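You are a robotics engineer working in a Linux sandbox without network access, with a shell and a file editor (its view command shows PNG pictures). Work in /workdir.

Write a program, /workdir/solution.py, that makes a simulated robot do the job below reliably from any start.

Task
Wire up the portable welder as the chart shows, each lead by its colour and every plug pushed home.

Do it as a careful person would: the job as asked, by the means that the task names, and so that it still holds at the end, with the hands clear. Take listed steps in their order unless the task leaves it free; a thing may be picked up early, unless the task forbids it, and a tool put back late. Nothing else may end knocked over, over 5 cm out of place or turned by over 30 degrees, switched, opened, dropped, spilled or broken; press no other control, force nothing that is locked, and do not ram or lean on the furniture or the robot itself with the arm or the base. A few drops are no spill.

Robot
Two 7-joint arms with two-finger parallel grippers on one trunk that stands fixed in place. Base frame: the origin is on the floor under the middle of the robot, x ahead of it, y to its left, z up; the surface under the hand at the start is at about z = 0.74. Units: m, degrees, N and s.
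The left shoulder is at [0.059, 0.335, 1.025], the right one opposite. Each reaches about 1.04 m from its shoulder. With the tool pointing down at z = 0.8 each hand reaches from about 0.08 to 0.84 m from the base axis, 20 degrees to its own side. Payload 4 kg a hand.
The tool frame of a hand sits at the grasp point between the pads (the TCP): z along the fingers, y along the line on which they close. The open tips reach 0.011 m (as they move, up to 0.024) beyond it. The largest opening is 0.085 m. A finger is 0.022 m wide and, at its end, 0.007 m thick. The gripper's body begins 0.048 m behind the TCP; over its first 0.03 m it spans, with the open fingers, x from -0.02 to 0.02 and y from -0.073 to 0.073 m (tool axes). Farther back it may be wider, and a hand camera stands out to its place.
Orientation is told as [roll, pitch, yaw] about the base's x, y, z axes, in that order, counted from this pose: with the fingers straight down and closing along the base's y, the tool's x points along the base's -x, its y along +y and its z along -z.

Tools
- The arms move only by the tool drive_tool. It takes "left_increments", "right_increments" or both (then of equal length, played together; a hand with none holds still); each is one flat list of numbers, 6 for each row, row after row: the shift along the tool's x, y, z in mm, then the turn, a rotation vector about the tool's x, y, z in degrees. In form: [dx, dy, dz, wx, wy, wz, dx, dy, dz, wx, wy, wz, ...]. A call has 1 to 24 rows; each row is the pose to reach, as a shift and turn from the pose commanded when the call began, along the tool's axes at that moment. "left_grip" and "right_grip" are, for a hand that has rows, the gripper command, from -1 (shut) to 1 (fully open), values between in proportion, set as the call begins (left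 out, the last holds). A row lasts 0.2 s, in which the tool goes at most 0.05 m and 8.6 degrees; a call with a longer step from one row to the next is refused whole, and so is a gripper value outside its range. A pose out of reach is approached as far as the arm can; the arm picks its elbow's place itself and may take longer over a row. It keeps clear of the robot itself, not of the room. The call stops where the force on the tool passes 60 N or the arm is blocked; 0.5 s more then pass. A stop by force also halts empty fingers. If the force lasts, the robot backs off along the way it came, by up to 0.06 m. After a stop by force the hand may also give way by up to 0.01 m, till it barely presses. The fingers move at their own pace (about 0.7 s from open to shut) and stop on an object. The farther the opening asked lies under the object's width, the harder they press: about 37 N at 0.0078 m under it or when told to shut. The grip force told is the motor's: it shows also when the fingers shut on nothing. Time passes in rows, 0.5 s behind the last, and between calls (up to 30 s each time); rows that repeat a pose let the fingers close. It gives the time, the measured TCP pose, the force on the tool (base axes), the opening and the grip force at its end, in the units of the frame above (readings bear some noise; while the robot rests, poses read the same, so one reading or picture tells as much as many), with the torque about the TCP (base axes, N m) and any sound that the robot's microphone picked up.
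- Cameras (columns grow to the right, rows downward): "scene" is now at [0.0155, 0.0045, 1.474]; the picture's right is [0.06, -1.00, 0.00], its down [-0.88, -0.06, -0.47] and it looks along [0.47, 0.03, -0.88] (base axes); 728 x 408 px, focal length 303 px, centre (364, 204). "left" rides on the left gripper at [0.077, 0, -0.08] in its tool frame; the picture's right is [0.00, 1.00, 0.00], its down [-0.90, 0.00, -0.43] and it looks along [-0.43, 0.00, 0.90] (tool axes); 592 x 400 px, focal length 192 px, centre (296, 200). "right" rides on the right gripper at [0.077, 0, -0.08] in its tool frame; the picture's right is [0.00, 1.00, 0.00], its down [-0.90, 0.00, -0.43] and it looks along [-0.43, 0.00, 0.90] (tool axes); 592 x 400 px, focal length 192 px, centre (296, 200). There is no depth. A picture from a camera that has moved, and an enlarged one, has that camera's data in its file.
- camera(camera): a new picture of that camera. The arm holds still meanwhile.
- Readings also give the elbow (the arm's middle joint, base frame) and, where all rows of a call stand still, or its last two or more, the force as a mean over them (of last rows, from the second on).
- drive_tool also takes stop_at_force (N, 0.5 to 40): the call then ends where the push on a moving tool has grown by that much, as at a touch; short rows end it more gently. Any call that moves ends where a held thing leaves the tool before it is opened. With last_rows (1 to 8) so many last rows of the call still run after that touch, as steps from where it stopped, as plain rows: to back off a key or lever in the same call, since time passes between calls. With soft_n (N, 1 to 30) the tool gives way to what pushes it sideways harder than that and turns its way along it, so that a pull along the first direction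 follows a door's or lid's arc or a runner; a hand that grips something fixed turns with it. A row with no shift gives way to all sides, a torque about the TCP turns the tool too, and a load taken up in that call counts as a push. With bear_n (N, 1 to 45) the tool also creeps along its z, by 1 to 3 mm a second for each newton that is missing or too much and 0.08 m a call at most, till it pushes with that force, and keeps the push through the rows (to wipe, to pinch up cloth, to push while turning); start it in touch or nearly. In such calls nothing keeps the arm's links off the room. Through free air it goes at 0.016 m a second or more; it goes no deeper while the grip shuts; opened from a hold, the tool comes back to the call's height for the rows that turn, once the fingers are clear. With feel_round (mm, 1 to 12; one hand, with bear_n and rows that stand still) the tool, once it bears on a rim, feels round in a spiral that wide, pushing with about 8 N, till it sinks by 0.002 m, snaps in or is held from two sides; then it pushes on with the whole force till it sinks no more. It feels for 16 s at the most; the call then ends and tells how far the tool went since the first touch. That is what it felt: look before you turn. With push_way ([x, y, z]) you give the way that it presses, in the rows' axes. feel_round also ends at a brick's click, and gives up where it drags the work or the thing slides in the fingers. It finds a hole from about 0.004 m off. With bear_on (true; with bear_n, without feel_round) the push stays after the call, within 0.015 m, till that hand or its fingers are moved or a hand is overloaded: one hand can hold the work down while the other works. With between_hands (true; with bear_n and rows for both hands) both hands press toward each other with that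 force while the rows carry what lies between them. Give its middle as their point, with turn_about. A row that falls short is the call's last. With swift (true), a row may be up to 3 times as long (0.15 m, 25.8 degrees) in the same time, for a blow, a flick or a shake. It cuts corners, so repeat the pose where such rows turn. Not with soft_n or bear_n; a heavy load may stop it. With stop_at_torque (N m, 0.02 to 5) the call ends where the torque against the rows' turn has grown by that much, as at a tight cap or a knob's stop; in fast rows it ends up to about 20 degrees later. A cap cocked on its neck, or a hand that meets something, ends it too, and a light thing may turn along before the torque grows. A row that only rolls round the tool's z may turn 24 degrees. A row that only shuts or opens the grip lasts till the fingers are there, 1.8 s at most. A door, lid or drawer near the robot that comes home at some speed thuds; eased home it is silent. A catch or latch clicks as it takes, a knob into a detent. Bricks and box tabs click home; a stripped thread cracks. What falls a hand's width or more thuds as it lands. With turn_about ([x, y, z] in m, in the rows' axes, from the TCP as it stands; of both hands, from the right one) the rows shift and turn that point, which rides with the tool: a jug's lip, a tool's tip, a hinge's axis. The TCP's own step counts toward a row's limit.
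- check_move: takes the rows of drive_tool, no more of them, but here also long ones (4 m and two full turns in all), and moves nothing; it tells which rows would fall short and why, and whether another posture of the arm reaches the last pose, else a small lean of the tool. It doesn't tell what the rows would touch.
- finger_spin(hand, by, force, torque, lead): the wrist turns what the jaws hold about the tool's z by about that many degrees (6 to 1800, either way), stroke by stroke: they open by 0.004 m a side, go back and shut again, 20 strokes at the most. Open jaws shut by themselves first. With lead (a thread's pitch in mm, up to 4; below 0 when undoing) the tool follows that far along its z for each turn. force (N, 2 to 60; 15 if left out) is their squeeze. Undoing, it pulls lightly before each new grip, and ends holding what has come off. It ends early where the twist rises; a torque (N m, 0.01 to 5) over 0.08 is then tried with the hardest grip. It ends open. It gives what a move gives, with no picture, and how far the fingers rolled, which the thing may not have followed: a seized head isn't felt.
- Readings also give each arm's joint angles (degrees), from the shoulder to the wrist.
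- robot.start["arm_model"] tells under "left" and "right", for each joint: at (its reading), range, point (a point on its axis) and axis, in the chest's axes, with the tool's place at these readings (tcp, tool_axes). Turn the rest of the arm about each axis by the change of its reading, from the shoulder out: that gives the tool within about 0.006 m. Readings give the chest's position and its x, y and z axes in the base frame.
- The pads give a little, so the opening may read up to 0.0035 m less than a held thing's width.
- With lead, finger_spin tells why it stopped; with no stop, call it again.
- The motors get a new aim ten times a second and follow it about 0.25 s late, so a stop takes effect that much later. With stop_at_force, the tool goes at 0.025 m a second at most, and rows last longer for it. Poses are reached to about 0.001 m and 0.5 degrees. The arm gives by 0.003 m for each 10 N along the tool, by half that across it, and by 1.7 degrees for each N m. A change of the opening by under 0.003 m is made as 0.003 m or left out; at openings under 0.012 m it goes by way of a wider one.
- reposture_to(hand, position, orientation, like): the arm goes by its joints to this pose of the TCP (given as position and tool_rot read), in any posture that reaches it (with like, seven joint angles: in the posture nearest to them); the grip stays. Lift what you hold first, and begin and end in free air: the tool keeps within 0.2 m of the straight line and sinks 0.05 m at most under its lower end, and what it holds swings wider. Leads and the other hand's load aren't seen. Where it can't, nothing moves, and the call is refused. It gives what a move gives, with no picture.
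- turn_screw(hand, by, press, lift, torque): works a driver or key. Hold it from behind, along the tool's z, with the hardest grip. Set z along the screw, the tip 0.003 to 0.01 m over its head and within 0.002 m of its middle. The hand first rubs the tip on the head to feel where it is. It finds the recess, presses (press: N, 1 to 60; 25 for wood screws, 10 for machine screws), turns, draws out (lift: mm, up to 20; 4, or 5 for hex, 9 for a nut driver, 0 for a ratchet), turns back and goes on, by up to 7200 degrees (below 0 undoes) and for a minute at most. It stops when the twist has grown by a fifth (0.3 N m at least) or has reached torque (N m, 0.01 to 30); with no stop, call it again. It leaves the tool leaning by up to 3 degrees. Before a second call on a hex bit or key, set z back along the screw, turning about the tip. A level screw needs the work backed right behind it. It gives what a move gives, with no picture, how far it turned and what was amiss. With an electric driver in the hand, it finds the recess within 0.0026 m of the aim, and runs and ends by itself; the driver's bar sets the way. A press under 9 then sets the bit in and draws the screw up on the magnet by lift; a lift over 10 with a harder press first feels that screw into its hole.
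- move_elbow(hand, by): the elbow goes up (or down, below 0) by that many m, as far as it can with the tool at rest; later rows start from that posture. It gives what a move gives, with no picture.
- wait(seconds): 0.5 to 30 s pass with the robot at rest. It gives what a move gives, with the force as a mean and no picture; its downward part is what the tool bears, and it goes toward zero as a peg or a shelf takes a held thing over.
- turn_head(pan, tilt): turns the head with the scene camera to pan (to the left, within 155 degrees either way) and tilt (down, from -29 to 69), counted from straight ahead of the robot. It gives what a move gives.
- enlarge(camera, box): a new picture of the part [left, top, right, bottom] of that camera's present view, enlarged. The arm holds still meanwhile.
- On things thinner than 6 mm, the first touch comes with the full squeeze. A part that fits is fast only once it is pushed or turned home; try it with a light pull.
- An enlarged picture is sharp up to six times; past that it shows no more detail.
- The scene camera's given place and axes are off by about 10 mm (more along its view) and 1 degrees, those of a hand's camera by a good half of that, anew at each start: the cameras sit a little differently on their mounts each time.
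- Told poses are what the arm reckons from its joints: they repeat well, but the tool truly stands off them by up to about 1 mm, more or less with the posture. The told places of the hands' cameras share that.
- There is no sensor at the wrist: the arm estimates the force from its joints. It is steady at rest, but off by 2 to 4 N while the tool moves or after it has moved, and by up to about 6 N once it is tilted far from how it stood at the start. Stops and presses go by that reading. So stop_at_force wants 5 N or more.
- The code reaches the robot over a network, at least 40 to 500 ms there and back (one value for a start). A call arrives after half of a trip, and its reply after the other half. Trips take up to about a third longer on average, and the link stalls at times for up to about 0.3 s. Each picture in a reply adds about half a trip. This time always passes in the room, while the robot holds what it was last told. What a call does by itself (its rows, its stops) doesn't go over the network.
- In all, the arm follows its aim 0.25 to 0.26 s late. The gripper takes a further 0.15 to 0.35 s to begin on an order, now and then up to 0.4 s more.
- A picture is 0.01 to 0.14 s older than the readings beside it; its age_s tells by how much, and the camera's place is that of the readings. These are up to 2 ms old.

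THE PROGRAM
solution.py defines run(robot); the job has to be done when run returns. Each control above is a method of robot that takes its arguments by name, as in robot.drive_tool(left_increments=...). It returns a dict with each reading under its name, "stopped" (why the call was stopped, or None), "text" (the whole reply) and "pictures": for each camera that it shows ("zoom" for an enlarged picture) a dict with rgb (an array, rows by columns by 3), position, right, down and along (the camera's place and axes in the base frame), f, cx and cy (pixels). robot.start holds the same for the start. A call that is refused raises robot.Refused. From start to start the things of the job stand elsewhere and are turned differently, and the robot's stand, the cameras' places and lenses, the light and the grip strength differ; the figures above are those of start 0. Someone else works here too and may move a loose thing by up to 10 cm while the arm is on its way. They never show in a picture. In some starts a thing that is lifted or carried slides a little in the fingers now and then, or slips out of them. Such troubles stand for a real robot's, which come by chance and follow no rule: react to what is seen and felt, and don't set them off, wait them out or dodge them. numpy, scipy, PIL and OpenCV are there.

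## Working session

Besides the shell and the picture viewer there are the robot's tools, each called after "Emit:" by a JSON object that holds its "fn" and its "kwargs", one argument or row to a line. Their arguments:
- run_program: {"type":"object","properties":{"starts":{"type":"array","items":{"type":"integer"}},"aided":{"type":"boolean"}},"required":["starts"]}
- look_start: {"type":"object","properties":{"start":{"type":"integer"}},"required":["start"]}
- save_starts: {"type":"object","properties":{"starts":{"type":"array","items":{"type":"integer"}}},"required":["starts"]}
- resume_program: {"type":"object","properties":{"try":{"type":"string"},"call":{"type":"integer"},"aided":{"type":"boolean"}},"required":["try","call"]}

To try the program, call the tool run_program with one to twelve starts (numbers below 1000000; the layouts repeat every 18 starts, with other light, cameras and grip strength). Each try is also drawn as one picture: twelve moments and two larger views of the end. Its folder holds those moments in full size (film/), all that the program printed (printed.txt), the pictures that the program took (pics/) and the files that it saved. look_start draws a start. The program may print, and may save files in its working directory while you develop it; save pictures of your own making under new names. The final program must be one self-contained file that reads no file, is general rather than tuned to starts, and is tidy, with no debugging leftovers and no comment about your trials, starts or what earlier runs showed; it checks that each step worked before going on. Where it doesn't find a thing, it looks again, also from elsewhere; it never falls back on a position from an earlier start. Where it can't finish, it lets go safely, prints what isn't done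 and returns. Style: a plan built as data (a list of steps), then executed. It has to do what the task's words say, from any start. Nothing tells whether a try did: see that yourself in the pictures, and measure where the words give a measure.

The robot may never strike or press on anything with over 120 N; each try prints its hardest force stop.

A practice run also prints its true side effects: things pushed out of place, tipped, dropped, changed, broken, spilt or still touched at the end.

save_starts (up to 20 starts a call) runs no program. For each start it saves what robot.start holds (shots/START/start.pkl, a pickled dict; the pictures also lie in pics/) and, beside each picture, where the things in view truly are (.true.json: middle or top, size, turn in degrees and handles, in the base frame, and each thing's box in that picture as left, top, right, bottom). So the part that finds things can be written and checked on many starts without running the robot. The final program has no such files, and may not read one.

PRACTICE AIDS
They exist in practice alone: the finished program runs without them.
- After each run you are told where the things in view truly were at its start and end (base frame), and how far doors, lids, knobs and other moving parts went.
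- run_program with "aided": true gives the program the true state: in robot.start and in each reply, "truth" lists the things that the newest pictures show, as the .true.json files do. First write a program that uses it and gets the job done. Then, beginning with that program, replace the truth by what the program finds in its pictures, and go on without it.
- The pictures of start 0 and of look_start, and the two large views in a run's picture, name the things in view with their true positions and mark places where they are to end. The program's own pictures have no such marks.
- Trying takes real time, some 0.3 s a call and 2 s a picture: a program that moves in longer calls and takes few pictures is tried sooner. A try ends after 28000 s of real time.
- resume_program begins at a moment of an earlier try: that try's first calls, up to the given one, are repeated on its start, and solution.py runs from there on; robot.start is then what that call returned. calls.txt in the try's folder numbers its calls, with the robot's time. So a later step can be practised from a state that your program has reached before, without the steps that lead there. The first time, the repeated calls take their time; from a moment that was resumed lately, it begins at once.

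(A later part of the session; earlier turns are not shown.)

```bash
cd /workdir/dev && ls -la && wc -l p*.py && cat p1.py
```

```text
total 320
drwxr-xr-x 2 agent agent  4096 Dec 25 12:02 .
drwxr-xr-x 8 agent agent  4096 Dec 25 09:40 ..
-rw-r--r-- 1 agent agent  3067 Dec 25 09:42 base.py
-rw-r--r-- 1 agent agent   605 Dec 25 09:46 cal0.pkl
-rw-r--r-- 1 agent agent   848 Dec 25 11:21 conv.py
-rw-r--r-- 1 agent agent  2893 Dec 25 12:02 dbg.py
-rw-r--r-- 1 agent agent   806 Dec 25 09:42 e1.py
-rw-r--r-- 1 agent agent  1741 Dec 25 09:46 e2.py
-rw-r--r-- 1 agent agent  2233 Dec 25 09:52 e3.py
-rw-r--r-- 1 agent agent  2703 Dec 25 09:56 e4.py
-rw-r--r-- 1 agent agent  1726 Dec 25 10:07 e5.py
-rw-r--r-- 1 agent agent  1520 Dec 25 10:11 g1.py
-rw-r--r-- 1 agent agent  2558 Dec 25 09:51 kin.py
-rw-r--r-- 1 agent agent   419 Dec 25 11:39 lg.py
-rw-r--r-- 1 agent agent 68960 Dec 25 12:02 lib.py
-rw-r--r-- 1 agent agent   632 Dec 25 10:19 lv.py
-rw-r--r-- 1 agent agent  1126 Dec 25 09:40 map1.py
-rw-r--r-- 1 agent agent  1211 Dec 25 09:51 map2.py
-rw-r--r-- 1 agent agent   169 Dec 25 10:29 mk.sh
-rw-r--r-- 1 agent agent  1111 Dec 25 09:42 mont.py
-rw-r--r-- 1 agent agent 16545 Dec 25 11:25 p1.py
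-rw-r--r-- 1 agent agent 12802 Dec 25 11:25 p2.py
-rw-r--r-- 1 agent agent  6533 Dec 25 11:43 p2b.py
-rw-r--r-- 1 agent agent  5633 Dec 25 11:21 p3.py
-rw-r--r-- 1 agent agent  9711 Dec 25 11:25 p4.py
-rw-r--r-- 1 agent agent 17736 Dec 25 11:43 p5.py
-rw-r--r-- 1 agent agent  1083 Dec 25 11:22 sh.py
-rw-r--r-- 1 agent agent  1854 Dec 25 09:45 t1.py
-rw-r--r-- 1 agent agent   845 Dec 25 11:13 t10.py
-rw-r--r-- 1 agent agent  2118 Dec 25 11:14 t11.py
-rw-r--r-- 1 agent agent   395 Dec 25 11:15 t12.py
-rw-r--r-- 1 agent agent  1403 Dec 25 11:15 t13.py
-rw-r--r-- 1 agent agent   794 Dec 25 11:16 t14.py
-rw-r--r-- 1 agent agent   322 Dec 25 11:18 t15.py
-rw-r--r-- 1 agent agent  1880 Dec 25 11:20 t16.py
-rw-r--r-- 1 agent agent  1351 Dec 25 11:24 t17.py
-rw-r--r-- 1 agent agent  2570 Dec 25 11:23 t18.py
-rw-r--r-- 1 agent agent  1405 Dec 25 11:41 t19.py
-rw-r--r-- 1 agent agent   824 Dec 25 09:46 t2.py
-rw-r--r-- 1 agent agent  1255 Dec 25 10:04 t3.py
-rw-r--r-- 1 agent agent  1844 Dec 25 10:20 t4.py
-rw-r--r-- 1 agent agent   555 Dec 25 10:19 t5.py
-rw-r--r-- 1 agent agent  1958 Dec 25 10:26 t6.py
-rw-r--r-- 1 agent agent  1456 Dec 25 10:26 t7.py
-rw-r--r-- 1 agent agent   812 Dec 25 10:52 t8.py
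-rw-r--r-- 1 agent agent   912 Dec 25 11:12 t9.py
-rw-r--r-- 1 agent agent   517 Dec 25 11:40 tr.py
-rw-r--r-- 1 agent agent  2899 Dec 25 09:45 vis.py
-rw-r--r-- 1 agent agent  1107 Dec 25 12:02 x1.py
  322 p1.py
  224 p2.py
  119 p2b.py
  124 p3.py
  196 p4.py
  325 p5.py
 1310 total
"""Wire up the portable welder: both plugs of each lead go into the sockets that the chart gives for its colour.

A plug is taken from above, across its body, and turned pin down so that the hand's camera looks
over it at the socket. The cameras are first calibrated on the sockets themselves.
"""
from dataclasses import dataclass
from itertools import combinations, permutations, product

import cv2
import numpy as np
from scipy.ndimage import gaussian_filter
from scipy.optimize import least_squares, linear_sum_assignment
from scipy.spatial.transform import Rotation as Rot

UP = np.array([0.0, 0.0, 1.0])
TOOL_DOWN = np.diag([-1.0, 1.0, -1.0])
HANDS = ("left", "right")
SIDE = {"left": 1.0, "right": -1.0}
ROUGH_TABLE = 0.74
rad = np.radians

# Plugs: a cylindrical body with a tapered boot behind it and a pin in front.
BODY_R, BODY_L, ROUNDING, PIN_R = 0.00685, 0.028, 0.001, 0.0029
BOOT_L, BOOT_R = 0.010, (0.004, 0.0027)
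PIN_L = {"battery": 0.0095, "lens": 0.0095, "stylus": 0.0297, "earth": 0.0297}
HUE = {"red": 0.0, "yellow": 45.0, "green": 127.0, "blue": 220.0}

# Devices: the sockets' height, and blocks (front, back, half width, height) about the sockets' middle.
# The welder's last block is the chart that stands behind it.
SOCKET_HEIGHT = {"welder": 0.0728, "battery": 0.0497, "lens": 0.0288, "stylus": 0.0408, "earth": 0.0408}
SOCKET_PITCH = 0.042
HOLE, WASHER = (0.0015, 0.0058), (0.008, 0.012)
CHART_DEVICES = ("battery", "lens", "stylus", "earth")
BLOCKS = {
    "welder": [(-0.028, 0.083, 0.092, 0.072), (-0.040, 0.0, 0.080, 0.048), (0.135, 0.30, 0.22, 0.27)],
    "battery": [(-0.025, 0.086, 0.036, 0.050)],
    "lens": [(-0.025, 0.086, 0.036, 0.028), (0.045, 0.090, 0.038, 0.110)],
    "stylus": [(-0.025, 0.086, 0.036, 0.040), (0.035, 0.088, 0.038, 0.115)],
    "earth": [(-0.026, 0.085, 0.036, 0.014), (-0.020, 0.020, 0.020, 0.040)],
}

# The hand, in its tool frame: how far the pads reach and half their width; the arm's resting posture.
PAD_END, PAD_HALF = 0.024, 0.011
LIFT = 0.09
TRUNK_GAP = 0.12
PARKED = rad([-36, 10, 0, 90, -8, 85, -52])

# How far a camera's place and turn, and the readings of the joints that carry it, may be off.
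MOUNT_SPREAD = np.repeat([0.010, 0.015, 0.002], [3, 3, 7])
# From where each hand looks at the welder to calibrate its camera: offset, camera azimuth and tilt.
CALIBRATION_POSES = [((-0.03, 0, 0.17), 90, 0), ((-0.09, 0, 0.16), 0, 0), ((-0.03, 0, 0.16), -80, 0), ((-0.13, 0, 0.11), -20, 45)]


class Trouble(Exception):
    """A step could not be done this time."""


# ---------------------------------------------------------------- geometry

def unit(v):
    return v / np.maximum(np.linalg.norm(v, axis=-1, keepdims=True), 1e-12)


def level(azimuth):
    return np.array([np.cos(azimuth), np.sin(azimuth), 0.0])


def turn(rotvec):
    return Rot.from_rotvec(rotvec).as_matrix()


def tool_axes(camera_azimuth, tilt=0.0):
    """The fingers point down, tilted toward the side on which the camera rides (degrees)."""
    way, tilt = level(rad(camera_azimuth)), rad(tilt)
    x, z = np.cos(tilt) * way + np.sin(tilt) * UP, np.sin(tilt) * way - np.cos(tilt) * UP
    return np.stack([x, np.cross(z, x), z], 1)


def between(a, b, step, swing):
    """Poses from a (left out) to b, at most step metres and swing degrees apart."""
    spin = Rot.from_matrix(a[1].T @ b[1]).as_rotvec()
    count = int(np.ceil(max(np.linalg.norm(b[0] - a[0]) / step, np.linalg.norm(spin) / rad(swing), 1e-6)))
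    return [(a[0] + (b[0] - a[0]) * t, a[1] @ turn(spin * t)) for t in np.arange(1, count + 1) / count]


def plane_grid(centre, half_x, half_y, step):
    x, y = (np.arange(-round(h / step), round(h / step) + 1) * step for h in (half_x, half_y))
    x, y = np.meshgrid(x, y, indexing="ij")
    return np.stack([x, y, 0 * x], -1) + centre


def set_right(pose, hinges, offsets):
    """A told pose, corrected for small offsets in the readings of the joints whose points and axes are hinges."""
    points, axes = hinges
    return pose[0] + offsets @ np.cross(axes, pose[0] - points), turn(offsets @ axes) @ pose[1]


class Chain:
    """Forward and inverse kinematics of one arm, for many postures at once."""

    def __init__(self, model, chest):
        self.at = rad(model["at"])
        self.low, self.high = rad(model["range"]).T
        self.points, self.axes = np.array(model["point"]) + chest, unit(np.array(model["axis"], float))
        self.tcp = np.array(model["tcp"]) + chest
        self.tool = Rot.from_matrix(np.array(model["tool_axes"]).T).as_matrix()

    def forward(self, q):
        rot, shift, points, axes = np.tile(np.eye(3), (len(q), 1, 1)), np.zeros((len(q), 3)), [], []
        for i, (point, axis) in enumerate(zip(self.points, self.axes)):
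            points.append(rot @ point + shift)
            axes.append(rot @ axis)
            rot = rot @ turn((q[:, i] - self.at[i])[:, None] * axis)
            shift = points[-1] - rot @ point
        return rot @ self.tcp + shift, rot @ self.tool, np.stack(points, 1), np.stack(axes, 1)

    def solve(self, q, position, axes, rounds=30):
        """Postures near q that reach the pose, how far each misses it, and the places of their joints.

        Like the robot, it takes the shortest way and swings the elbow only to keep it off the trunk.
        """
        for _ in range(rounds + 1):
            tcp, rot, points, ways = self.forward(q)
            miss = np.concatenate([position - tcp, 0.3 * Rot.from_matrix(axes @ rot.transpose(0, 2, 1)).as_rotvec()], 1)
            jac = np.concatenate([np.cross(ways, tcp[:, None] - points), 0.3 * ways], 2)
            inverse = jac @ np.linalg.inv(jac.transpose(0, 2, 1) @ jac + 1e-4 * np.eye(6))
            step, elbow = (inverse @ miss[..., None])[..., 0], points[:, 3] * [1, 1, 0]
            outward = (np.cross(ways, points[:, 3:4] - points) @ unit(elbow)[..., None])[..., 0] * (np.arange(7) < 3)
            swing = outward - (inverse @ (jac.transpose(0, 2, 1) @ outward[..., None]))[..., 0]
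            lack = np.maximum(TRUNK_GAP - np.linalg.norm(elbow, axis=1) - (outward * step).sum(1), 0)
            step += swing * (lack / ((swing * outward).sum(1) + 1e-3))[:, None]
            q = np.clip(q + step * np.minimum(1, 0.4 / (np.abs(step).max(1, keepdims=True) + 1e-9)), self.low, self.high)
        return q, np.linalg.norm(miss, axis=1), points

    def margin(self, q):
        return np.degrees(np.minimum(q - self.low, self.high - q).min(-1))


# ---------------------------------------------------------------- pictures

class View:
    """One picture. Its camera's pose is the told one, corrected by that camera's entry in mounts.

    A mount is the camera's shift and turn in its own axes, and the offsets of the joints that carry it.
    """

    def __init__(self, picture, camera, mounts, hinges=np.zeros((2, 7, 3))):
        self.rgb, self.camera, self.mounts, self.hinges = picture["rgb"], camera, mounts, hinges
        self.f, self.centre = picture["f"], np.array([picture["cx"], picture["cy"]]) - 0.5
        axes = np.stack([picture[k] for k in ("right", "down", "along")], 1)
        self.told = np.array(picture["position"]), Rot.from_matrix(axes).as_matrix()
        self.maps, self.last = {}, (None, None)

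    def pose(self, mount=None):
        mount = self.mounts[self.camera] if mount is None else mount
        if mount is not self.last[0]:
            place, axes = set_right(self.told, self.hinges, mount[6:])
            self.last = mount, (place + axes @ mount[:3], axes @ turn(mount[3:6]))
        return self.last[1]

    def project(self, points, mount=None):
        place, axes = self.pose(mount)
        local = (points - place) @ axes
        return self.centre + self.f * local[..., :2] / np.maximum(local[..., 2:], 1e-3)

    def ray(self, pixels):
        place, axes = self.pose()
        flat = (np.asarray(pixels, float) - self.centre) / self.f
        return place, unit(np.concatenate([flat, np.ones_like(flat[..., :1])], -1) @ axes.T)

    def at_height(self, pixels, z):
        place, way = self.ray(pixels)
        return place + way * (z - place[2]) / np.minimum(way[..., 2:], -1e-3)

    def pixel_size(self, point):
        place, axes = self.pose()
        return max((point - place) @ axes[:, 2], 1e-3) / self.f

    def inside(self, pixels):
        return np.all((pixels >= 0) & (pixels <= np.array(self.rgb.shape[1::-1]) - 1), -1)

    def read(self, pixels, image=None):
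        image = self.rgb.astype(np.float32) if image is None else image
        flat = np.clip(pixels, -1, 2000).astype(np.float32).reshape(-1, pixels.shape[-2], 2)
        values = cv2.remap(image, flat, None, cv2.INTER_LINEAR, borderMode=cv2.BORDER_REPLICATE)
        return values.reshape(pixels.shape[:-1] + image.shape[2:])

    def likeness(self, colour):
        """For each pixel, from 0 to 1, how much it looks like that lead's plastic."""
        if colour not in self.maps:
            smooth = cv2.GaussianBlur(self.rgb.astype(np.float32), (0, 0), 0.7)
            hue, saturation, value = cv2.split(cv2.cvtColor(smooth, cv2.COLOR_RGB2HSV))
            off = np.abs((hue - HUE[colour] + 180) % 360 - 180) / (24.0 if colour in ("green", "blue") else 12.0)
            self.maps[colour] = (np.clip(2.0 - 1.5 * off, 0, 1) * np.clip((saturation - 0.33) / 0.14, 0, 1)
                                 * np.clip((saturation * value - 10) / 10, 0, 1))
        return self.maps[colour]

    def edges(self, blur):
        """The picture's edges, each as a vector at twice its normal's angle: thinned and then spread, or with no blur as they are."""
        if blur not in self.maps:
            gy, gx = np.gradient(cv2.GaussianBlur(np.log(self.rgb.astype(np.float32) + 50), (0, 0), 1.2), axis=(0, 1))
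            double = ((gx + 1j * gy) ** 2).sum(-1)
            size, angle = np.sqrt(np.abs(double)).astype(np.float32), np.angle(double) / 2
            pixels, normals = np.dstack(np.indices(size.shape)[::-1]), np.dstack([np.cos(angle), np.sin(angle)])
            ahead, behind = self.read(pixels + normals, size), self.read(pixels - normals, size)
            if blur:
                strength = 2.5 * blur * (size >= np.maximum(ahead, behind)) * np.clip((size - 0.008) / 0.035, 0, 1)
            else:
                strength = size / (0.02 + cv2.dilate(size, np.ones((5, 5))))
            field = strength[..., None] * np.dstack([np.cos(2 * angle), np.sin(2 * angle)])
            self.maps[blur] = gaussian_filter(field, (blur, blur, 0)).astype(np.float32)
        return self.maps[blur]

    def sample(self, image, points):
        """An image's values where the points in space are seen; zero outside the picture."""
        pixels = np.rint(self.project(points)).astype(int)
        inside = self.inside(pixels)
        pixels[~inside] = 0
        return image[pixels[..., 1], pixels[..., 0]] * inside

    def coloured(self, points, colour):
        return self.sample(self.likeness(colour), points)

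    def blobs(self, colour):
        """The pixels in the middle of patches of that colour, and the patches' half widths."""
        mask = cv2.morphologyEx((self.likeness(colour) > 0.5).astype(np.uint8), cv2.MORPH_CLOSE, np.ones((3, 3)))
        width = cv2.GaussianBlur(cv2.distanceTransform(mask, cv2.DIST_L2, 5), (0, 0), 1.2)
        rows, columns = np.nonzero((width == cv2.dilate(width, np.ones((9, 9)))) & (width > 1.5))
        order = np.argsort(-width[rows, columns])
        return np.stack([columns, rows], 1)[order].astype(float), width[rows, columns][order]


# ---------------------------------------------------------------- sockets

def ring_peaks(view, centre, half_x, half_y, count):
    """The likeliest places, on the level plane through centre, of a washer with a hole in its middle."""
    step = 0.0007
    grid = plane_grid(centre, half_x + 0.014, half_y + 0.014, step)
    pixels = view.project(grid)
    image = cv2.GaussianBlur(np.log(view.read(pixels) + 25), (0, 0), 1.0)
    gx, gy = np.gradient(image, axis=(0, 1))
    parts = [(gx * gx - gy * gy).sum(-1), (2 * gx * gy).sum(-1), (gx * gx + gy * gy).sum(-1)]
    parts = [p / np.sqrt(parts[2] + 1e-4) for p in parts]
    x, y = np.mgrid[-18:19, -18:19] * step
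    radius, angle = np.hypot(x, y), 2 * np.arctan2(y, x)
    score = 0
    for low, high in ((0.002, 0.0055), (0.0085, 0.0118)):
        band = (radius > low) & (radius < high)
        cos, sin, total = (cv2.filter2D(p, -1, (band * k / band.sum()).astype(np.float32))
                           for p, k in zip(parts, (np.cos(angle), np.sin(angle), 1.0)))
        score = score + (cos + sin) / (total + 0.015)
    score = score * cv2.erode(view.inside(pixels).astype(np.uint8), np.ones((31, 31)), borderValue=0)
    rows, columns = np.nonzero((score == cv2.dilate(score, np.ones((21, 21)))) & (score > 0.45))
    return [grid[rows[i], columns[i]] for i in np.argsort(-score[rows, columns])[:count]]


def ring_centre(view, guess, bands=(HOLE, WASHER)):
    """The exact middle of a socket near guess, or None where the pattern in these bands is not concentric."""
    centre = np.array(guess, float)
    for sharpness in (1, 3, 5, 7):
        grid = plane_grid(centre, 0.0135, 0.0135, 0.00025)
        image = cv2.GaussianBlur(np.log(view.read(view.project(grid)) + 25), (0, 0), 1.0)
        gx, gy = np.gradient(image, axis=(0, 1))
        dx, dy = (grid - centre)[..., 0], (grid - centre)[..., 1]
        radius = np.hypot(dx, dy) + 1e-9
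        radial, energy = (gx * dx[..., None] + gy * dy[..., None]) / radius[..., None], gx * gx + gy * gy + 1e-12
        weight = ((radius > bands[0][0]) & (radius < bands[-1][1]))[..., None] * (radial ** 2 / energy) ** sharpness
        xx, xy, yy = (weight * gy * gy).sum(-1), -(weight * gx * gy).sum(-1), (weight * gx * gx).sum(-1)
        normal = np.array([[xx.sum(), xy.sum()], [xy.sum(), yy.sum()]]) + 1e-12 * np.eye(2)
        centre[:2] += np.linalg.solve(normal, [(xx * dx + xy * dy).sum(), (xy * dx + yy * dy).sum()])
    bins = (radius / 0.0004).astype(int)
    sizes = np.maximum(np.bincount(bins.ravel()), 1)
    profile = np.stack([np.bincount(bins.ravel(), radial[..., k].ravel()) / sizes for k in range(3)], -1)
    rings = [(radius > inner) & (radius < outer) for inner, outer in bands]
    shares = [(profile[bins[ring]] ** 2).sum() / energy[ring].sum() for ring in rings]
    return centre if min(shares) > 0.2 and np.mean(shares) > 0.43 else None


def find_sockets(view, centre, half_x, half_y, count=14):
    found = (ring_centre(view, guess) for guess in ring_peaks(view, centre, half_x, half_y, count))
    return [place for place in found if place is not None]


def socket_row(places):
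    """Four of the places that stand in a line at the welder's pitch, from left to right, or None."""
    for first in places:
        for last in places:
            if first[1] > last[1] and abs(np.linalg.norm(last - first) / (3 * SOCKET_PITCH) - 1) < 0.12:
                wanted = np.linspace(first, last, 4)
                row = np.array([min(places, key=lambda p: np.linalg.norm(p - w)) for w in wanted])
                if np.abs(row - wanted).max() < 0.003:
                    return row
    return None


def adjust(mounts, points, sightings):
    """Fit the cameras' mounts (in place) and the points to sightings (view, point's index, pixel).

    Gives the points and by how much each sighting misses, in metres.
    """
    cameras = list(mounts)
    groups = {}
    for number, (view, _, _) in enumerate(sightings):
        groups.setdefault(view, []).append(number)
    index, pixels = np.array([s[1] for s in sightings]), np.array([s[2] for s in sightings])
    sizes = np.array([view.pixel_size(points[i]) for view, i, _ in sightings])[:, None]

    def split(x):
        return x[:-points.size].reshape(len(cameras), -1), x[-points.size:].reshape(-1, 3)

    def residuals(x):
        (trial, places), seen = split(x), np.zeros_like(pixels)
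        for view, numbers in groups.items():
            seen[numbers] = view.project(places[index[numbers]], trial[cameras.index(view.camera)])
        return np.concatenate([((seen - pixels) * sizes).ravel() / 0.0003, (trial / MOUNT_SPREAD).ravel(),
                               (places - points).ravel() / 0.03])

    start = np.concatenate([np.ravel([mounts[c] for c in cameras]), points.ravel()])
    fit = least_squares(residuals, start, loss="soft_l1", x_scale=0.001)
    fitted, places = split(fit.x)
    mounts.update(zip(cameras, fitted))
    return places, np.linalg.norm(fit.fun[:pixels.size].reshape(-1, 2), axis=1) * 0.0003
```

```bash
cd /workdir/dev && cat p2.py p2b.py
```

```text
# ---------------------------------------------------------------- plugs

FRONT = 15


@dataclass
class Plug:
    """The middle of a plug's body and the way that its pin points."""
    colour: str
    centre: np.ndarray
    way: np.ndarray

    def at(self, along):
        return self.centre + np.multiply.outer(along, self.way)

    def seen_from(self, pose):
        return Plug(self.colour, (self.centre - pose[0]) @ pose[1], self.way @ pose[1])

    def carried_to(self, pose):
        return Plug(self.colour, pose[0] + pose[1] @ self.centre, pose[1] @ self.way)


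def across(way):
    """Two unit vectors at right angles to way and to each other; the first is level."""
    first = unit(np.cross(way, UP) + [0.0, 1e-9, 0.0])
    return first, np.cross(way, first)


def resemblance(view, colour, centres, ways):
    """For many poses, how well a plug's body and boot would explain the picture: up to 1."""
    sight = unit(centres - view.pose()[0])
    side = unit(np.cross(ways, sight))
    ahead, end_on = np.cross(sight, side), np.abs((ways * sight).sum(-1))[:, None]
    half, cap = BODY_L / 2 * np.sqrt(1.0001 - end_on ** 2), BODY_R * end_on

    def mean(spots):
        """Each spot: so many half lengths, end caps and millimetres ahead, and so many millimetres aside."""
        halves, caps, more, aside = np.array(spots).T
        along = halves * half + caps * cap + 0.001 * more
        points = centres[:, None] + along[..., None] * ahead[:, None] + 0.001 * aside[:, None] * side[:, None]
        return view.coloured(points, colour).mean(1)

    body = mean([(s, 0.6 * s, -2 * s, t) for s in (-1, -0.4, 0.4, 1) for t in (-4.8, 0, 4.8)])
    boot = mean([(-1, -1, more, 0) for more in (-1, -4, -7)])
    beside = mean([(s, 0, 0, t) for s in (-0.9, 0, 0.9) for t in (-10, 10)])
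    before = mean([(1, 1, 3, 0), (1, 0.7, 3, -5), (1, 0.7, 3, 5)])
    behind = mean([(-1, -0.5, -4, t) for t in (-6.5, 6.5)])
    return body * (0.7 + 0.3 * boot) - beside - 0.7 * before - 0.4 * behind


def agreement(views, colour, centres, ways):
    """The resemblance over several pictures; the best two count most, as others may be blocked."""
    scores = -np.sort(-np.clip([resemblance(view, colour, centres, ways) for view in views], 0, 1), axis=0)
    return scores[0] if len(views) == 1 else (scores[0] + scores[1]) / 2 + 0.25 * scores[2:3].sum(0)


def search_pose(views, plug, reach, swing, settle):
    """The pose near that of plug which agrees best with the pictures, and its score.

    settle turns tried centres and ways into possible ones, and gives a bonus for each.
    """
    random, centres, ways = np.random.default_rng(0), plug.centre[None], plug.way[None]
    for shrink, count in ((1.0, 2000), (0.5, 800), (0.25, 600), (0.12, 400)):
        parents = random.integers(len(centres), size=count)
        centres, ways, bonus = settle(centres[parents] + random.normal(0, reach * shrink, (count, 3)),
                                      unit(ways[parents] + random.normal(0, min(swing, 0.6) * shrink if shrink < 1 else swing, (count, 3))))
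        scores = agreement(views, plug.colour, centres, ways)
        best = np.argsort(-scores - bonus)[:20]
        centres, ways = centres[best], ways[best]
    return Plug(plug.colour, centres[0], ways[0]), scores[best[0]]


def above_table(table):
    """For search_pose: no plug is inside the table, and many lie flat on it."""
    def settle(centres, ways):
        flat = (np.arange(len(ways)) % 2 == 0) & (centres[:, 2] < table + 0.018)
        ways[flat] = unit(ways[flat] * [1, 1, 0])
        lowest = table + BODY_L / 2 * np.abs(ways[:, 2]) + BODY_R * np.sqrt(1.0001 - ways[:, 2] ** 2)
        centres[:, 2] = np.where(flat, lowest, np.maximum(centres[:, 2], lowest))
        return centres, ways, 0.05 * flat
    return settle


def plug_shape(pin=None):
    """The edges by which a plug is known: arcs (place, radius, rounding, angles) and flanks (places, radii).

    Without a pin it is the coloured part's outline, of which the first FRONT points are the body's front.
    With a pin's length it is what the hand's camera sees of a plug between the pads.
    """
    back, boot = -BODY_L / 2, np.linspace(0.6, 0.95, 3)
    arcs = [(BODY_L / 2 - ROUNDING, BODY_R, ROUNDING, np.linspace(20, 160, FRONT))]
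    flanks = [(back - BOOT_L * boot, np.interp(boot, (0, 1), BOOT_R))]
    if pin is None:
        return (arcs + [(back + ROUNDING, BODY_R, ROUNDING, -np.r_[10:41:10, 140:171:10])],
                flanks + [(np.linspace(-0.012, 0.012, 10), np.full(10, BODY_R))])
    arcs += [(back + ROUNDING, BODY_R, ROUNDING, -np.r_[30:51:10, 130:151:10]),
             (back, BOOT_R[0], 0.0, np.linspace(20, 160, 6)), (back - BOOT_L, BOOT_R[1], 0.0, np.linspace(20, 160, 6))]
    if pin > BODY_L:
        arcs.append((BODY_L / 2 + pin - ROUNDING, PIN_R, ROUNDING, np.linspace(45, 135, 7)))
    return arcs, flanks + [(np.linspace(0.009, 0.013, 5), np.full(5, BODY_R))]


def outline(view, centres, ways, shape):
    """For many poses, points on the edges of the plug's shape and their outward normals in the picture."""
    (eye, axes), centres, ways = view.pose(), centres[:, None], ways[:, None]
    side = unit(np.cross(ways, centres - eye))
    near, points, normals = np.cross(ways, side), [], []
    for along, radius, rounding, degrees in shape[0]:
        middle, angles = centres + along * ways, rad(degrees)[:, None]
        radial = np.cos(angles) * side + np.sin(angles) * near * np.sign(((middle - eye) * ways).sum(-1, keepdims=True))
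        ring = middle + (radius - rounding) * radial
        out = unit(np.cross(np.cross(ways, radial), ring - eye))
        normals.append(out * np.sign((out * radial).sum(-1, keepdims=True)))
        points.append(ring + rounding * normals[-1])
    for (along, radii), sign in product(shape[1], (-1, 1)):
        lean = np.clip(radii[:, None] / np.abs(((centres - eye) * near).sum(-1, keepdims=True)), 0, 0.9)
        out = sign * np.sqrt(1 - lean ** 2) * side + lean * near
        points.append(centres + along[:, None] * ways + radii[:, None] * out)
        normals.append(out - np.polyfit(along, radii, 1)[0] * ways)
    return np.concatenate(points, 1), unit(np.concatenate(normals, 1) @ axes[:, :2])


def edge_support(view, centres, ways, shape, blur):
    """For many poses, the share of the shape's edges that run along edges in the picture."""
    points, normals = outline(view, centres, ways, shape)
    field = view.read(view.project(points), view.edges(blur))
    along = (field[..., 0] + 1j * field[..., 1]) * (normals[..., 0] - 1j * normals[..., 1]) ** 2
    return np.minimum(along.real, 1).mean(1)


def edge_offsets(view, colour, pixels, normals, reach):
    """How far along each normal the plug's edge lies, in pixels, and whether there is one.

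    The front arc mirrors its surroundings, so it need not show the plug's colour.
    """
    steps = np.arange(-round(2 * reach) - 6, round(2 * reach) + 7) / 2
    lines = pixels[:, None] + steps[:, None] * normals[:, None]
    profile, like = view.read(lines), view.read(lines, view.likeness(colour))
    slope = np.linalg.norm(profile[:, 7:-5] - profile[:, 5:-7], axis=-1)
    outside = np.minimum(like[:, 12:], like[:, 9:-3])
    drop = np.clip(np.maximum(like[:, :-12], like[:, 3:-9]) - outside, 0, 1)
    drop[:FRONT] = np.maximum(drop, 0.6 * (1 - outside))[:FRONT]
    merit = slope * drop * np.exp(-0.5 * (steps[6:-6] / reach) ** 2)
    rows, best = np.arange(len(lines)), np.clip(merit.argmax(1), 1, slope.shape[1] - 2)
    low, middle, high = (slope[rows, best + k] for k in (-1, 0, 1))
    between_steps = np.clip(0.5 * (high - low) / np.maximum(2 * middle - low - high, 1e-3), -1, 1)
    return steps[6:-6][best] + between_steps / 2, (drop[rows, best] > 0.35) & (middle > 4) & view.inside(pixels)


def fit_plug(views, plug, spread, expected=None, reach=0.004):
    """Fit the plug's outline to the edges in the pictures. Gives it, and each picture's share of matched outline.

    spread, in the base frame, is how far the centre and the way may stray from the expected plug: two 3 x 3
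    matrices that turn a difference into standard deviations.
    """
    expected = expected or plug
    for reach in np.geomspace(reach, 0.0006, 7):
        swings = np.array(across(plug.way))
        rows = [np.c_[spread[0], np.zeros((3, 2))], np.c_[np.zeros((3, 3)), spread[1] @ np.cross(swings, plug.way).T]]
        misses, shares = [spread[0] @ (expected.centre - plug.centre), spread[1] @ (expected.way - plug.way)], []
        for view in views:
            points, normals = (part[0] for part in outline(view, plug.centre[None], plug.way[None], plug_shape()))
            pixels, size = view.project(points), view.pixel_size(plug.centre)
            offsets, found = edge_offsets(view, plug.colour, pixels, normals, max(reach / size, 1.5))
            moves = list(np.eye(3)) + [np.cross(swing, points - plug.centre) for swing in swings]
            slopes = np.stack([((view.project(points + 1e-5 * m) - pixels) * normals).sum(1) / 1e-5 for m in moves], 1)
            weight = found / (1 + (offsets / max(0.4 * reach / size, 0.8)) ** 2) / (1.0 + 0.0002 / size)
            rows.append(slopes * weight[:, None])
            misses.append(offsets * weight)
            shares.append(np.mean(found & (np.abs(offsets) < 0.8 + 0.0004 / size)))
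        step = np.linalg.lstsq(np.concatenate(rows), np.concatenate(misses), rcond=None)[0]
        plug = Plug(plug.colour, plug.centre + step[:3], turn(step[3:] @ swings) @ plug.way)
    return plug, np.array(shares)


def fit_held(view, pose, held, pin):
    """The pose between the pads, in the tool frame, of a plug last known as held; and how well it fits."""
    random, slant, shape = np.random.default_rng(0), np.arctan2(-held.way[0], held.way[2]), plug_shape(pin)
    sight = unit((held.centre - (view.pose()[0] - pose[0]) @ pose[1]) * [1, 0, 1])
    basis, best = np.array([np.cross(sight, [0, 1, 0]), [0, 1, 0], sight]), np.zeros((1, 5))
    stages = [(1, 5, 6000), (0.4, 5, 3000), (0.2, 2.5, 2000), (0.08, 2.5, 1500)] + [(0.03, 0, 800)] * 4
    for shrink, blur, count in stages:
        noise = random.normal(size=(count, 5)) * shrink * [0.005, 0.001, 0.004, 0.4, 0.08]
        one, other = best[random.integers(len(best), size=(2, count))]
        tried = one + noise + (blur == 0) * random.normal(size=(count, 1)) * (one - other)
        centres = pose[0] + (held.centre + tried[:, :3] @ basis) @ pose[1].T
        ways = unit(np.c_[-np.sin(slant + tried[:, 3]), held.way[1] + tried[:, 4], np.cos(slant + tried[:, 3])]) @ pose[1].T
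        support = edge_support(view, centres, ways, shape, blur)
        coloured = 0.5 * resemblance(view, held.colour, centres, ways) if blur else 0
        order = np.argsort(0.004 * np.log1p((tried / [0.003, 0.002, 0.002, 0.15, 0.02]) ** 2).sum(1) - support - coloured)[:40]
        best = tried[order]
    return Plug(held.colour, centres[order[0]], ways[order[0]]).seen_from(pose), support[order[0]]


def in_line(view, a, b):
    return np.linalg.norm(view.project(a.centre) - view.project(b.centre)) * view.pixel_size(a.centre) < 0.009


def find_plugs(views, colour, table, known=()):
    """The plugs of that colour, other than the known ones, that two pictures or more show; the clearest first."""
    heights, spots = table + BODY_R + np.arange(0, 0.14, 0.003), []
    for view in views:
        for pixel, width in zip(*view.blobs(colour)):
            line = view.at_height(pixel, heights[:, None])
            if 0.0033 < width * view.pixel_size(line[0]) < 0.012:
                cross = 0.003 * np.vstack([np.eye(3), -np.eye(3)])
                votes = sum(v.coloured(line[:, None] + cross, colour).mean(1) for v in views if v is not view)
                best = np.argmax(votes - 2 * (heights - table))
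                if votes[best] > 0.6 and all(np.linalg.norm(line[best] - spot) > 0.005 for _, spot in spots):
                    spots.append((votes[best], line[best]))
    rough = [search_pose(views, Plug(colour, spot, UP), 0.006, 9.0, above_table(table))
             for _, spot in sorted(spots, key=lambda s: -s[0])[:16]]
    found, tried = list(known), [plug.centre for plug in known]
    for plug, score in sorted(rough, key=lambda r: -r[1]):
        if score > 0.55 and all(np.linalg.norm(plug.centre - centre) > 0.015 for centre in tried):
            tried.append(plug.centre)
            near = [view for view in views if resemblance(view, colour, plug.centre[None], plug.way[None])[0] > 0.2
                    and not any(in_line(view, plug, other) for other in found)]
            plug, shares = fit_plug(near, plug, spread=(np.eye(3) / 0.002, np.eye(3) / 0.1))
            if np.sort(shares)[-2:].sum() > 1.0:
                found.append(plug)
    return found[len(known):]


# ---------------------------------------------------------------- the bench

def nearest_point(rays):
    """The point nearest to the rays (place, way), and its greatest distance from one of them."""
    flats = [np.eye(3) - np.outer(way, way) for _, way in rays]
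    point = np.linalg.lstsq(sum(flats), sum(flat @ place for flat, (place, _) in zip(flats, rays)), rcond=None)[0]
    return point, max(np.linalg.norm(flat @ (point - place)) for flat, (place, _) in zip(flats, rays))


def device_sockets(views, row, table):
    """Sockets off the welder that two cameras or more see: a list of (place, [(view, pixel)])."""
    middle = np.r_[row.mean(0)[:2], table + SOCKET_HEIGHT["stylus"]]
    seen = [(view, view.project(place)) for view in views for place in find_sockets(view, middle, 0.16, 0.45, 20)]
    seen = [(view, pixel) for view, pixel in seen
            if np.linalg.norm(view.at_height(pixel, row[0, 2]) - row, axis=1).min() > 0.01]
    groups = []
    for (a, at_a), (b, at_b) in combinations(seen, 2):
        place, miss = nearest_point([a.ray(at_a), b.ray(at_b)])
        if a.camera != b.camera and miss < 0.004 and abs(place[2] - middle[2]) < 0.02:
            group = [(view, pixel) for view, pixel in seen
                     if np.linalg.norm(view.project(place) - pixel) * view.pixel_size(place) < 0.005]
            groups.append((nearest_point([view.ray(pixel) for view, pixel in group])[0], group))
    kept = []
    for place, group in sorted(groups, key=lambda g: -len(g[1])):
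        if all(np.linalg.norm(place - other) > 0.04 for other, _ in kept):
            kept.append((place, group))
    return kept


def name_devices(found, table):
    """Which socket is whose: told by its height, and the earth block from the stylus stand by its copper plate."""
    def copper(place, group):
        shares = []
        for view, _ in group:
            plate = view.project(plane_grid(np.r_[place[:2], table + 0.012] + [0.02, 0, 0], 0.05, 0.035, 0.004))
            hue, saturation, _ = cv2.split(cv2.cvtColor(view.read(plate), cv2.COLOR_RGB2HSV))
            shares.append(np.mean((np.abs(hue - 20) < 14) & (saturation > 0.45)))
        return np.mean(shares)

    names = list(PIN_L)
    cost = np.array([[abs(place[2] - table - SOCKET_HEIGHT[name]) / 0.006 + ((copper(place, group) > 0.2) != (name == "earth"))
                      for place, group in found] for name in names]).reshape(len(names), -1)
    return {names[i]: found[k] for i, k in zip(*linear_sum_assignment(np.minimum(cost, 1.0))) if cost[i, k] < 1}


def device_yaw(views, device, socket, near):
    """The way, near the given one, in which the edges of the device's top run back from its front."""
    front, back, half, height = BLOCKS[device][0]
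    yaws, scores = near + rad(np.arange(-45, 46, 2)), []
    for yaw in yaws:
        ahead, aside = level(yaw), level(yaw + np.pi / 2)
        top = socket + UP * (height - SOCKET_HEIGHT[device])
        edges = [(top + s * half * aside + np.outer(np.linspace(front, back, 14), ahead), aside) for s in (-1, 1)]
        edges += [(top + x * ahead + np.outer(np.linspace(-half, half, 14), aside), ahead) for x in (front, back)]
        score = 0.0
        for view in views:
            for line, normal in edges:
                pixels = view.project(line + np.multiply.outer([-0.004, -0.002, 0, 0.002, 0.004], normal)[:, None])
                shade = np.log(view.read(pixels) + 25)
                steps = np.clip(shade[2:] - shade[:-2], -0.25, 0.25) * view.inside(pixels[2])[:, None]
                score += np.linalg.norm(steps.mean(1), axis=-1).max()
        scores.append(score)
    return yaws[np.argmax(scores)]


def read_chart(view):
    """The chart as {colour: (number of the welder's socket from the left, device)}, or None."""
    hue, saturation, value = cv2.split(cv2.cvtColor(cv2.blur(view.rgb, (3, 3)).astype(np.float32), cv2.COLOR_RGB2HSV))
    paper = cv2.blur(((saturation < 0.3) & (value > 0.62 * np.percentile(value, 95))).astype(np.float32), (41, 41))
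    ends = {}
    for colour in HUE:
        mask = cv2.morphologyEx((view.likeness(colour) > 0.5).astype(np.uint8), cv2.MORPH_CLOSE, np.ones((3, 3)))
        pixels, widths = view.blobs(colour)
        pixels = [p for p in pixels if paper[int(p[1]), int(p[0])] > 0.3][:6]
        ends[colour] = [(a, b) for a, b in permutations(pixels, 2) if b[1] - a[1] > 25]
    best = (0.08, None)
    for choice in product(*ends.values()):
        dots = np.array(choice)
        orders = np.argsort(dots[..., 0], axis=0)
        rows = [dots[orders[:, k], k] for k in (0, 1)]
        uneven = max(np.abs(r - np.linspace(r[0], r[3], 4)).max() / (np.linalg.norm(r[3] - r[0]) + 1e-6) for r in rows)
        if uneven < best[0]:
            ranks = np.argsort(orders, axis=0)
            best = (uneven, {colour: (int(top), CHART_DEVICES[bottom]) for colour, (top, bottom) in zip(ends, ranks)})
    return best[1]


class Bench:
    """What is known of the table and of the things on it. A socket is named (device, number from the left)."""

    def __init__(self, table, sockets, yaws):
        self.table, self.sockets, self.yaws = table, sockets, yaws
        self.filled, self.loose = {}, []

    def middle(self, device):
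        return np.mean([place for (name, _), place in self.sockets.items() if name == device], axis=0)

    def seated(self, socket, colour):
        return Plug(colour, self.sockets[socket] + UP * BODY_L / 2, -UP)

    def device_room(self, points):
        """How far the points are from the devices and the chart."""
        room = np.full(points.shape[:-1], np.inf)
        for device, blocks in BLOCKS.items():
            local = (points - np.r_[self.middle(device)[:2], self.table]) @ turn(UP * self.yaws[device])
            for front, back, half, height in blocks:
                out = np.abs(local - [(front + back) / 2, 0, 0]) - [(back - front) / 2, half, height]
                room = np.minimum(room, np.linalg.norm(np.maximum(out, 0), axis=-1) + np.minimum(out.max(-1), 0))
        return room

    def room(self, points, but=None):
        """How far the points are from the devices, the chart and the plugs other than but."""
        room = self.device_room(points)
        for plug in [self.seated(*item) for item in self.filled.items()] + [p for p in self.loose if p is not but]:
            along = np.clip((points - plug.centre) @ plug.way, -0.016, 0.016)
            room = np.minimum(room, np.linalg.norm(points - plug.at(along), axis=-1) - BODY_R)
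        return room
```

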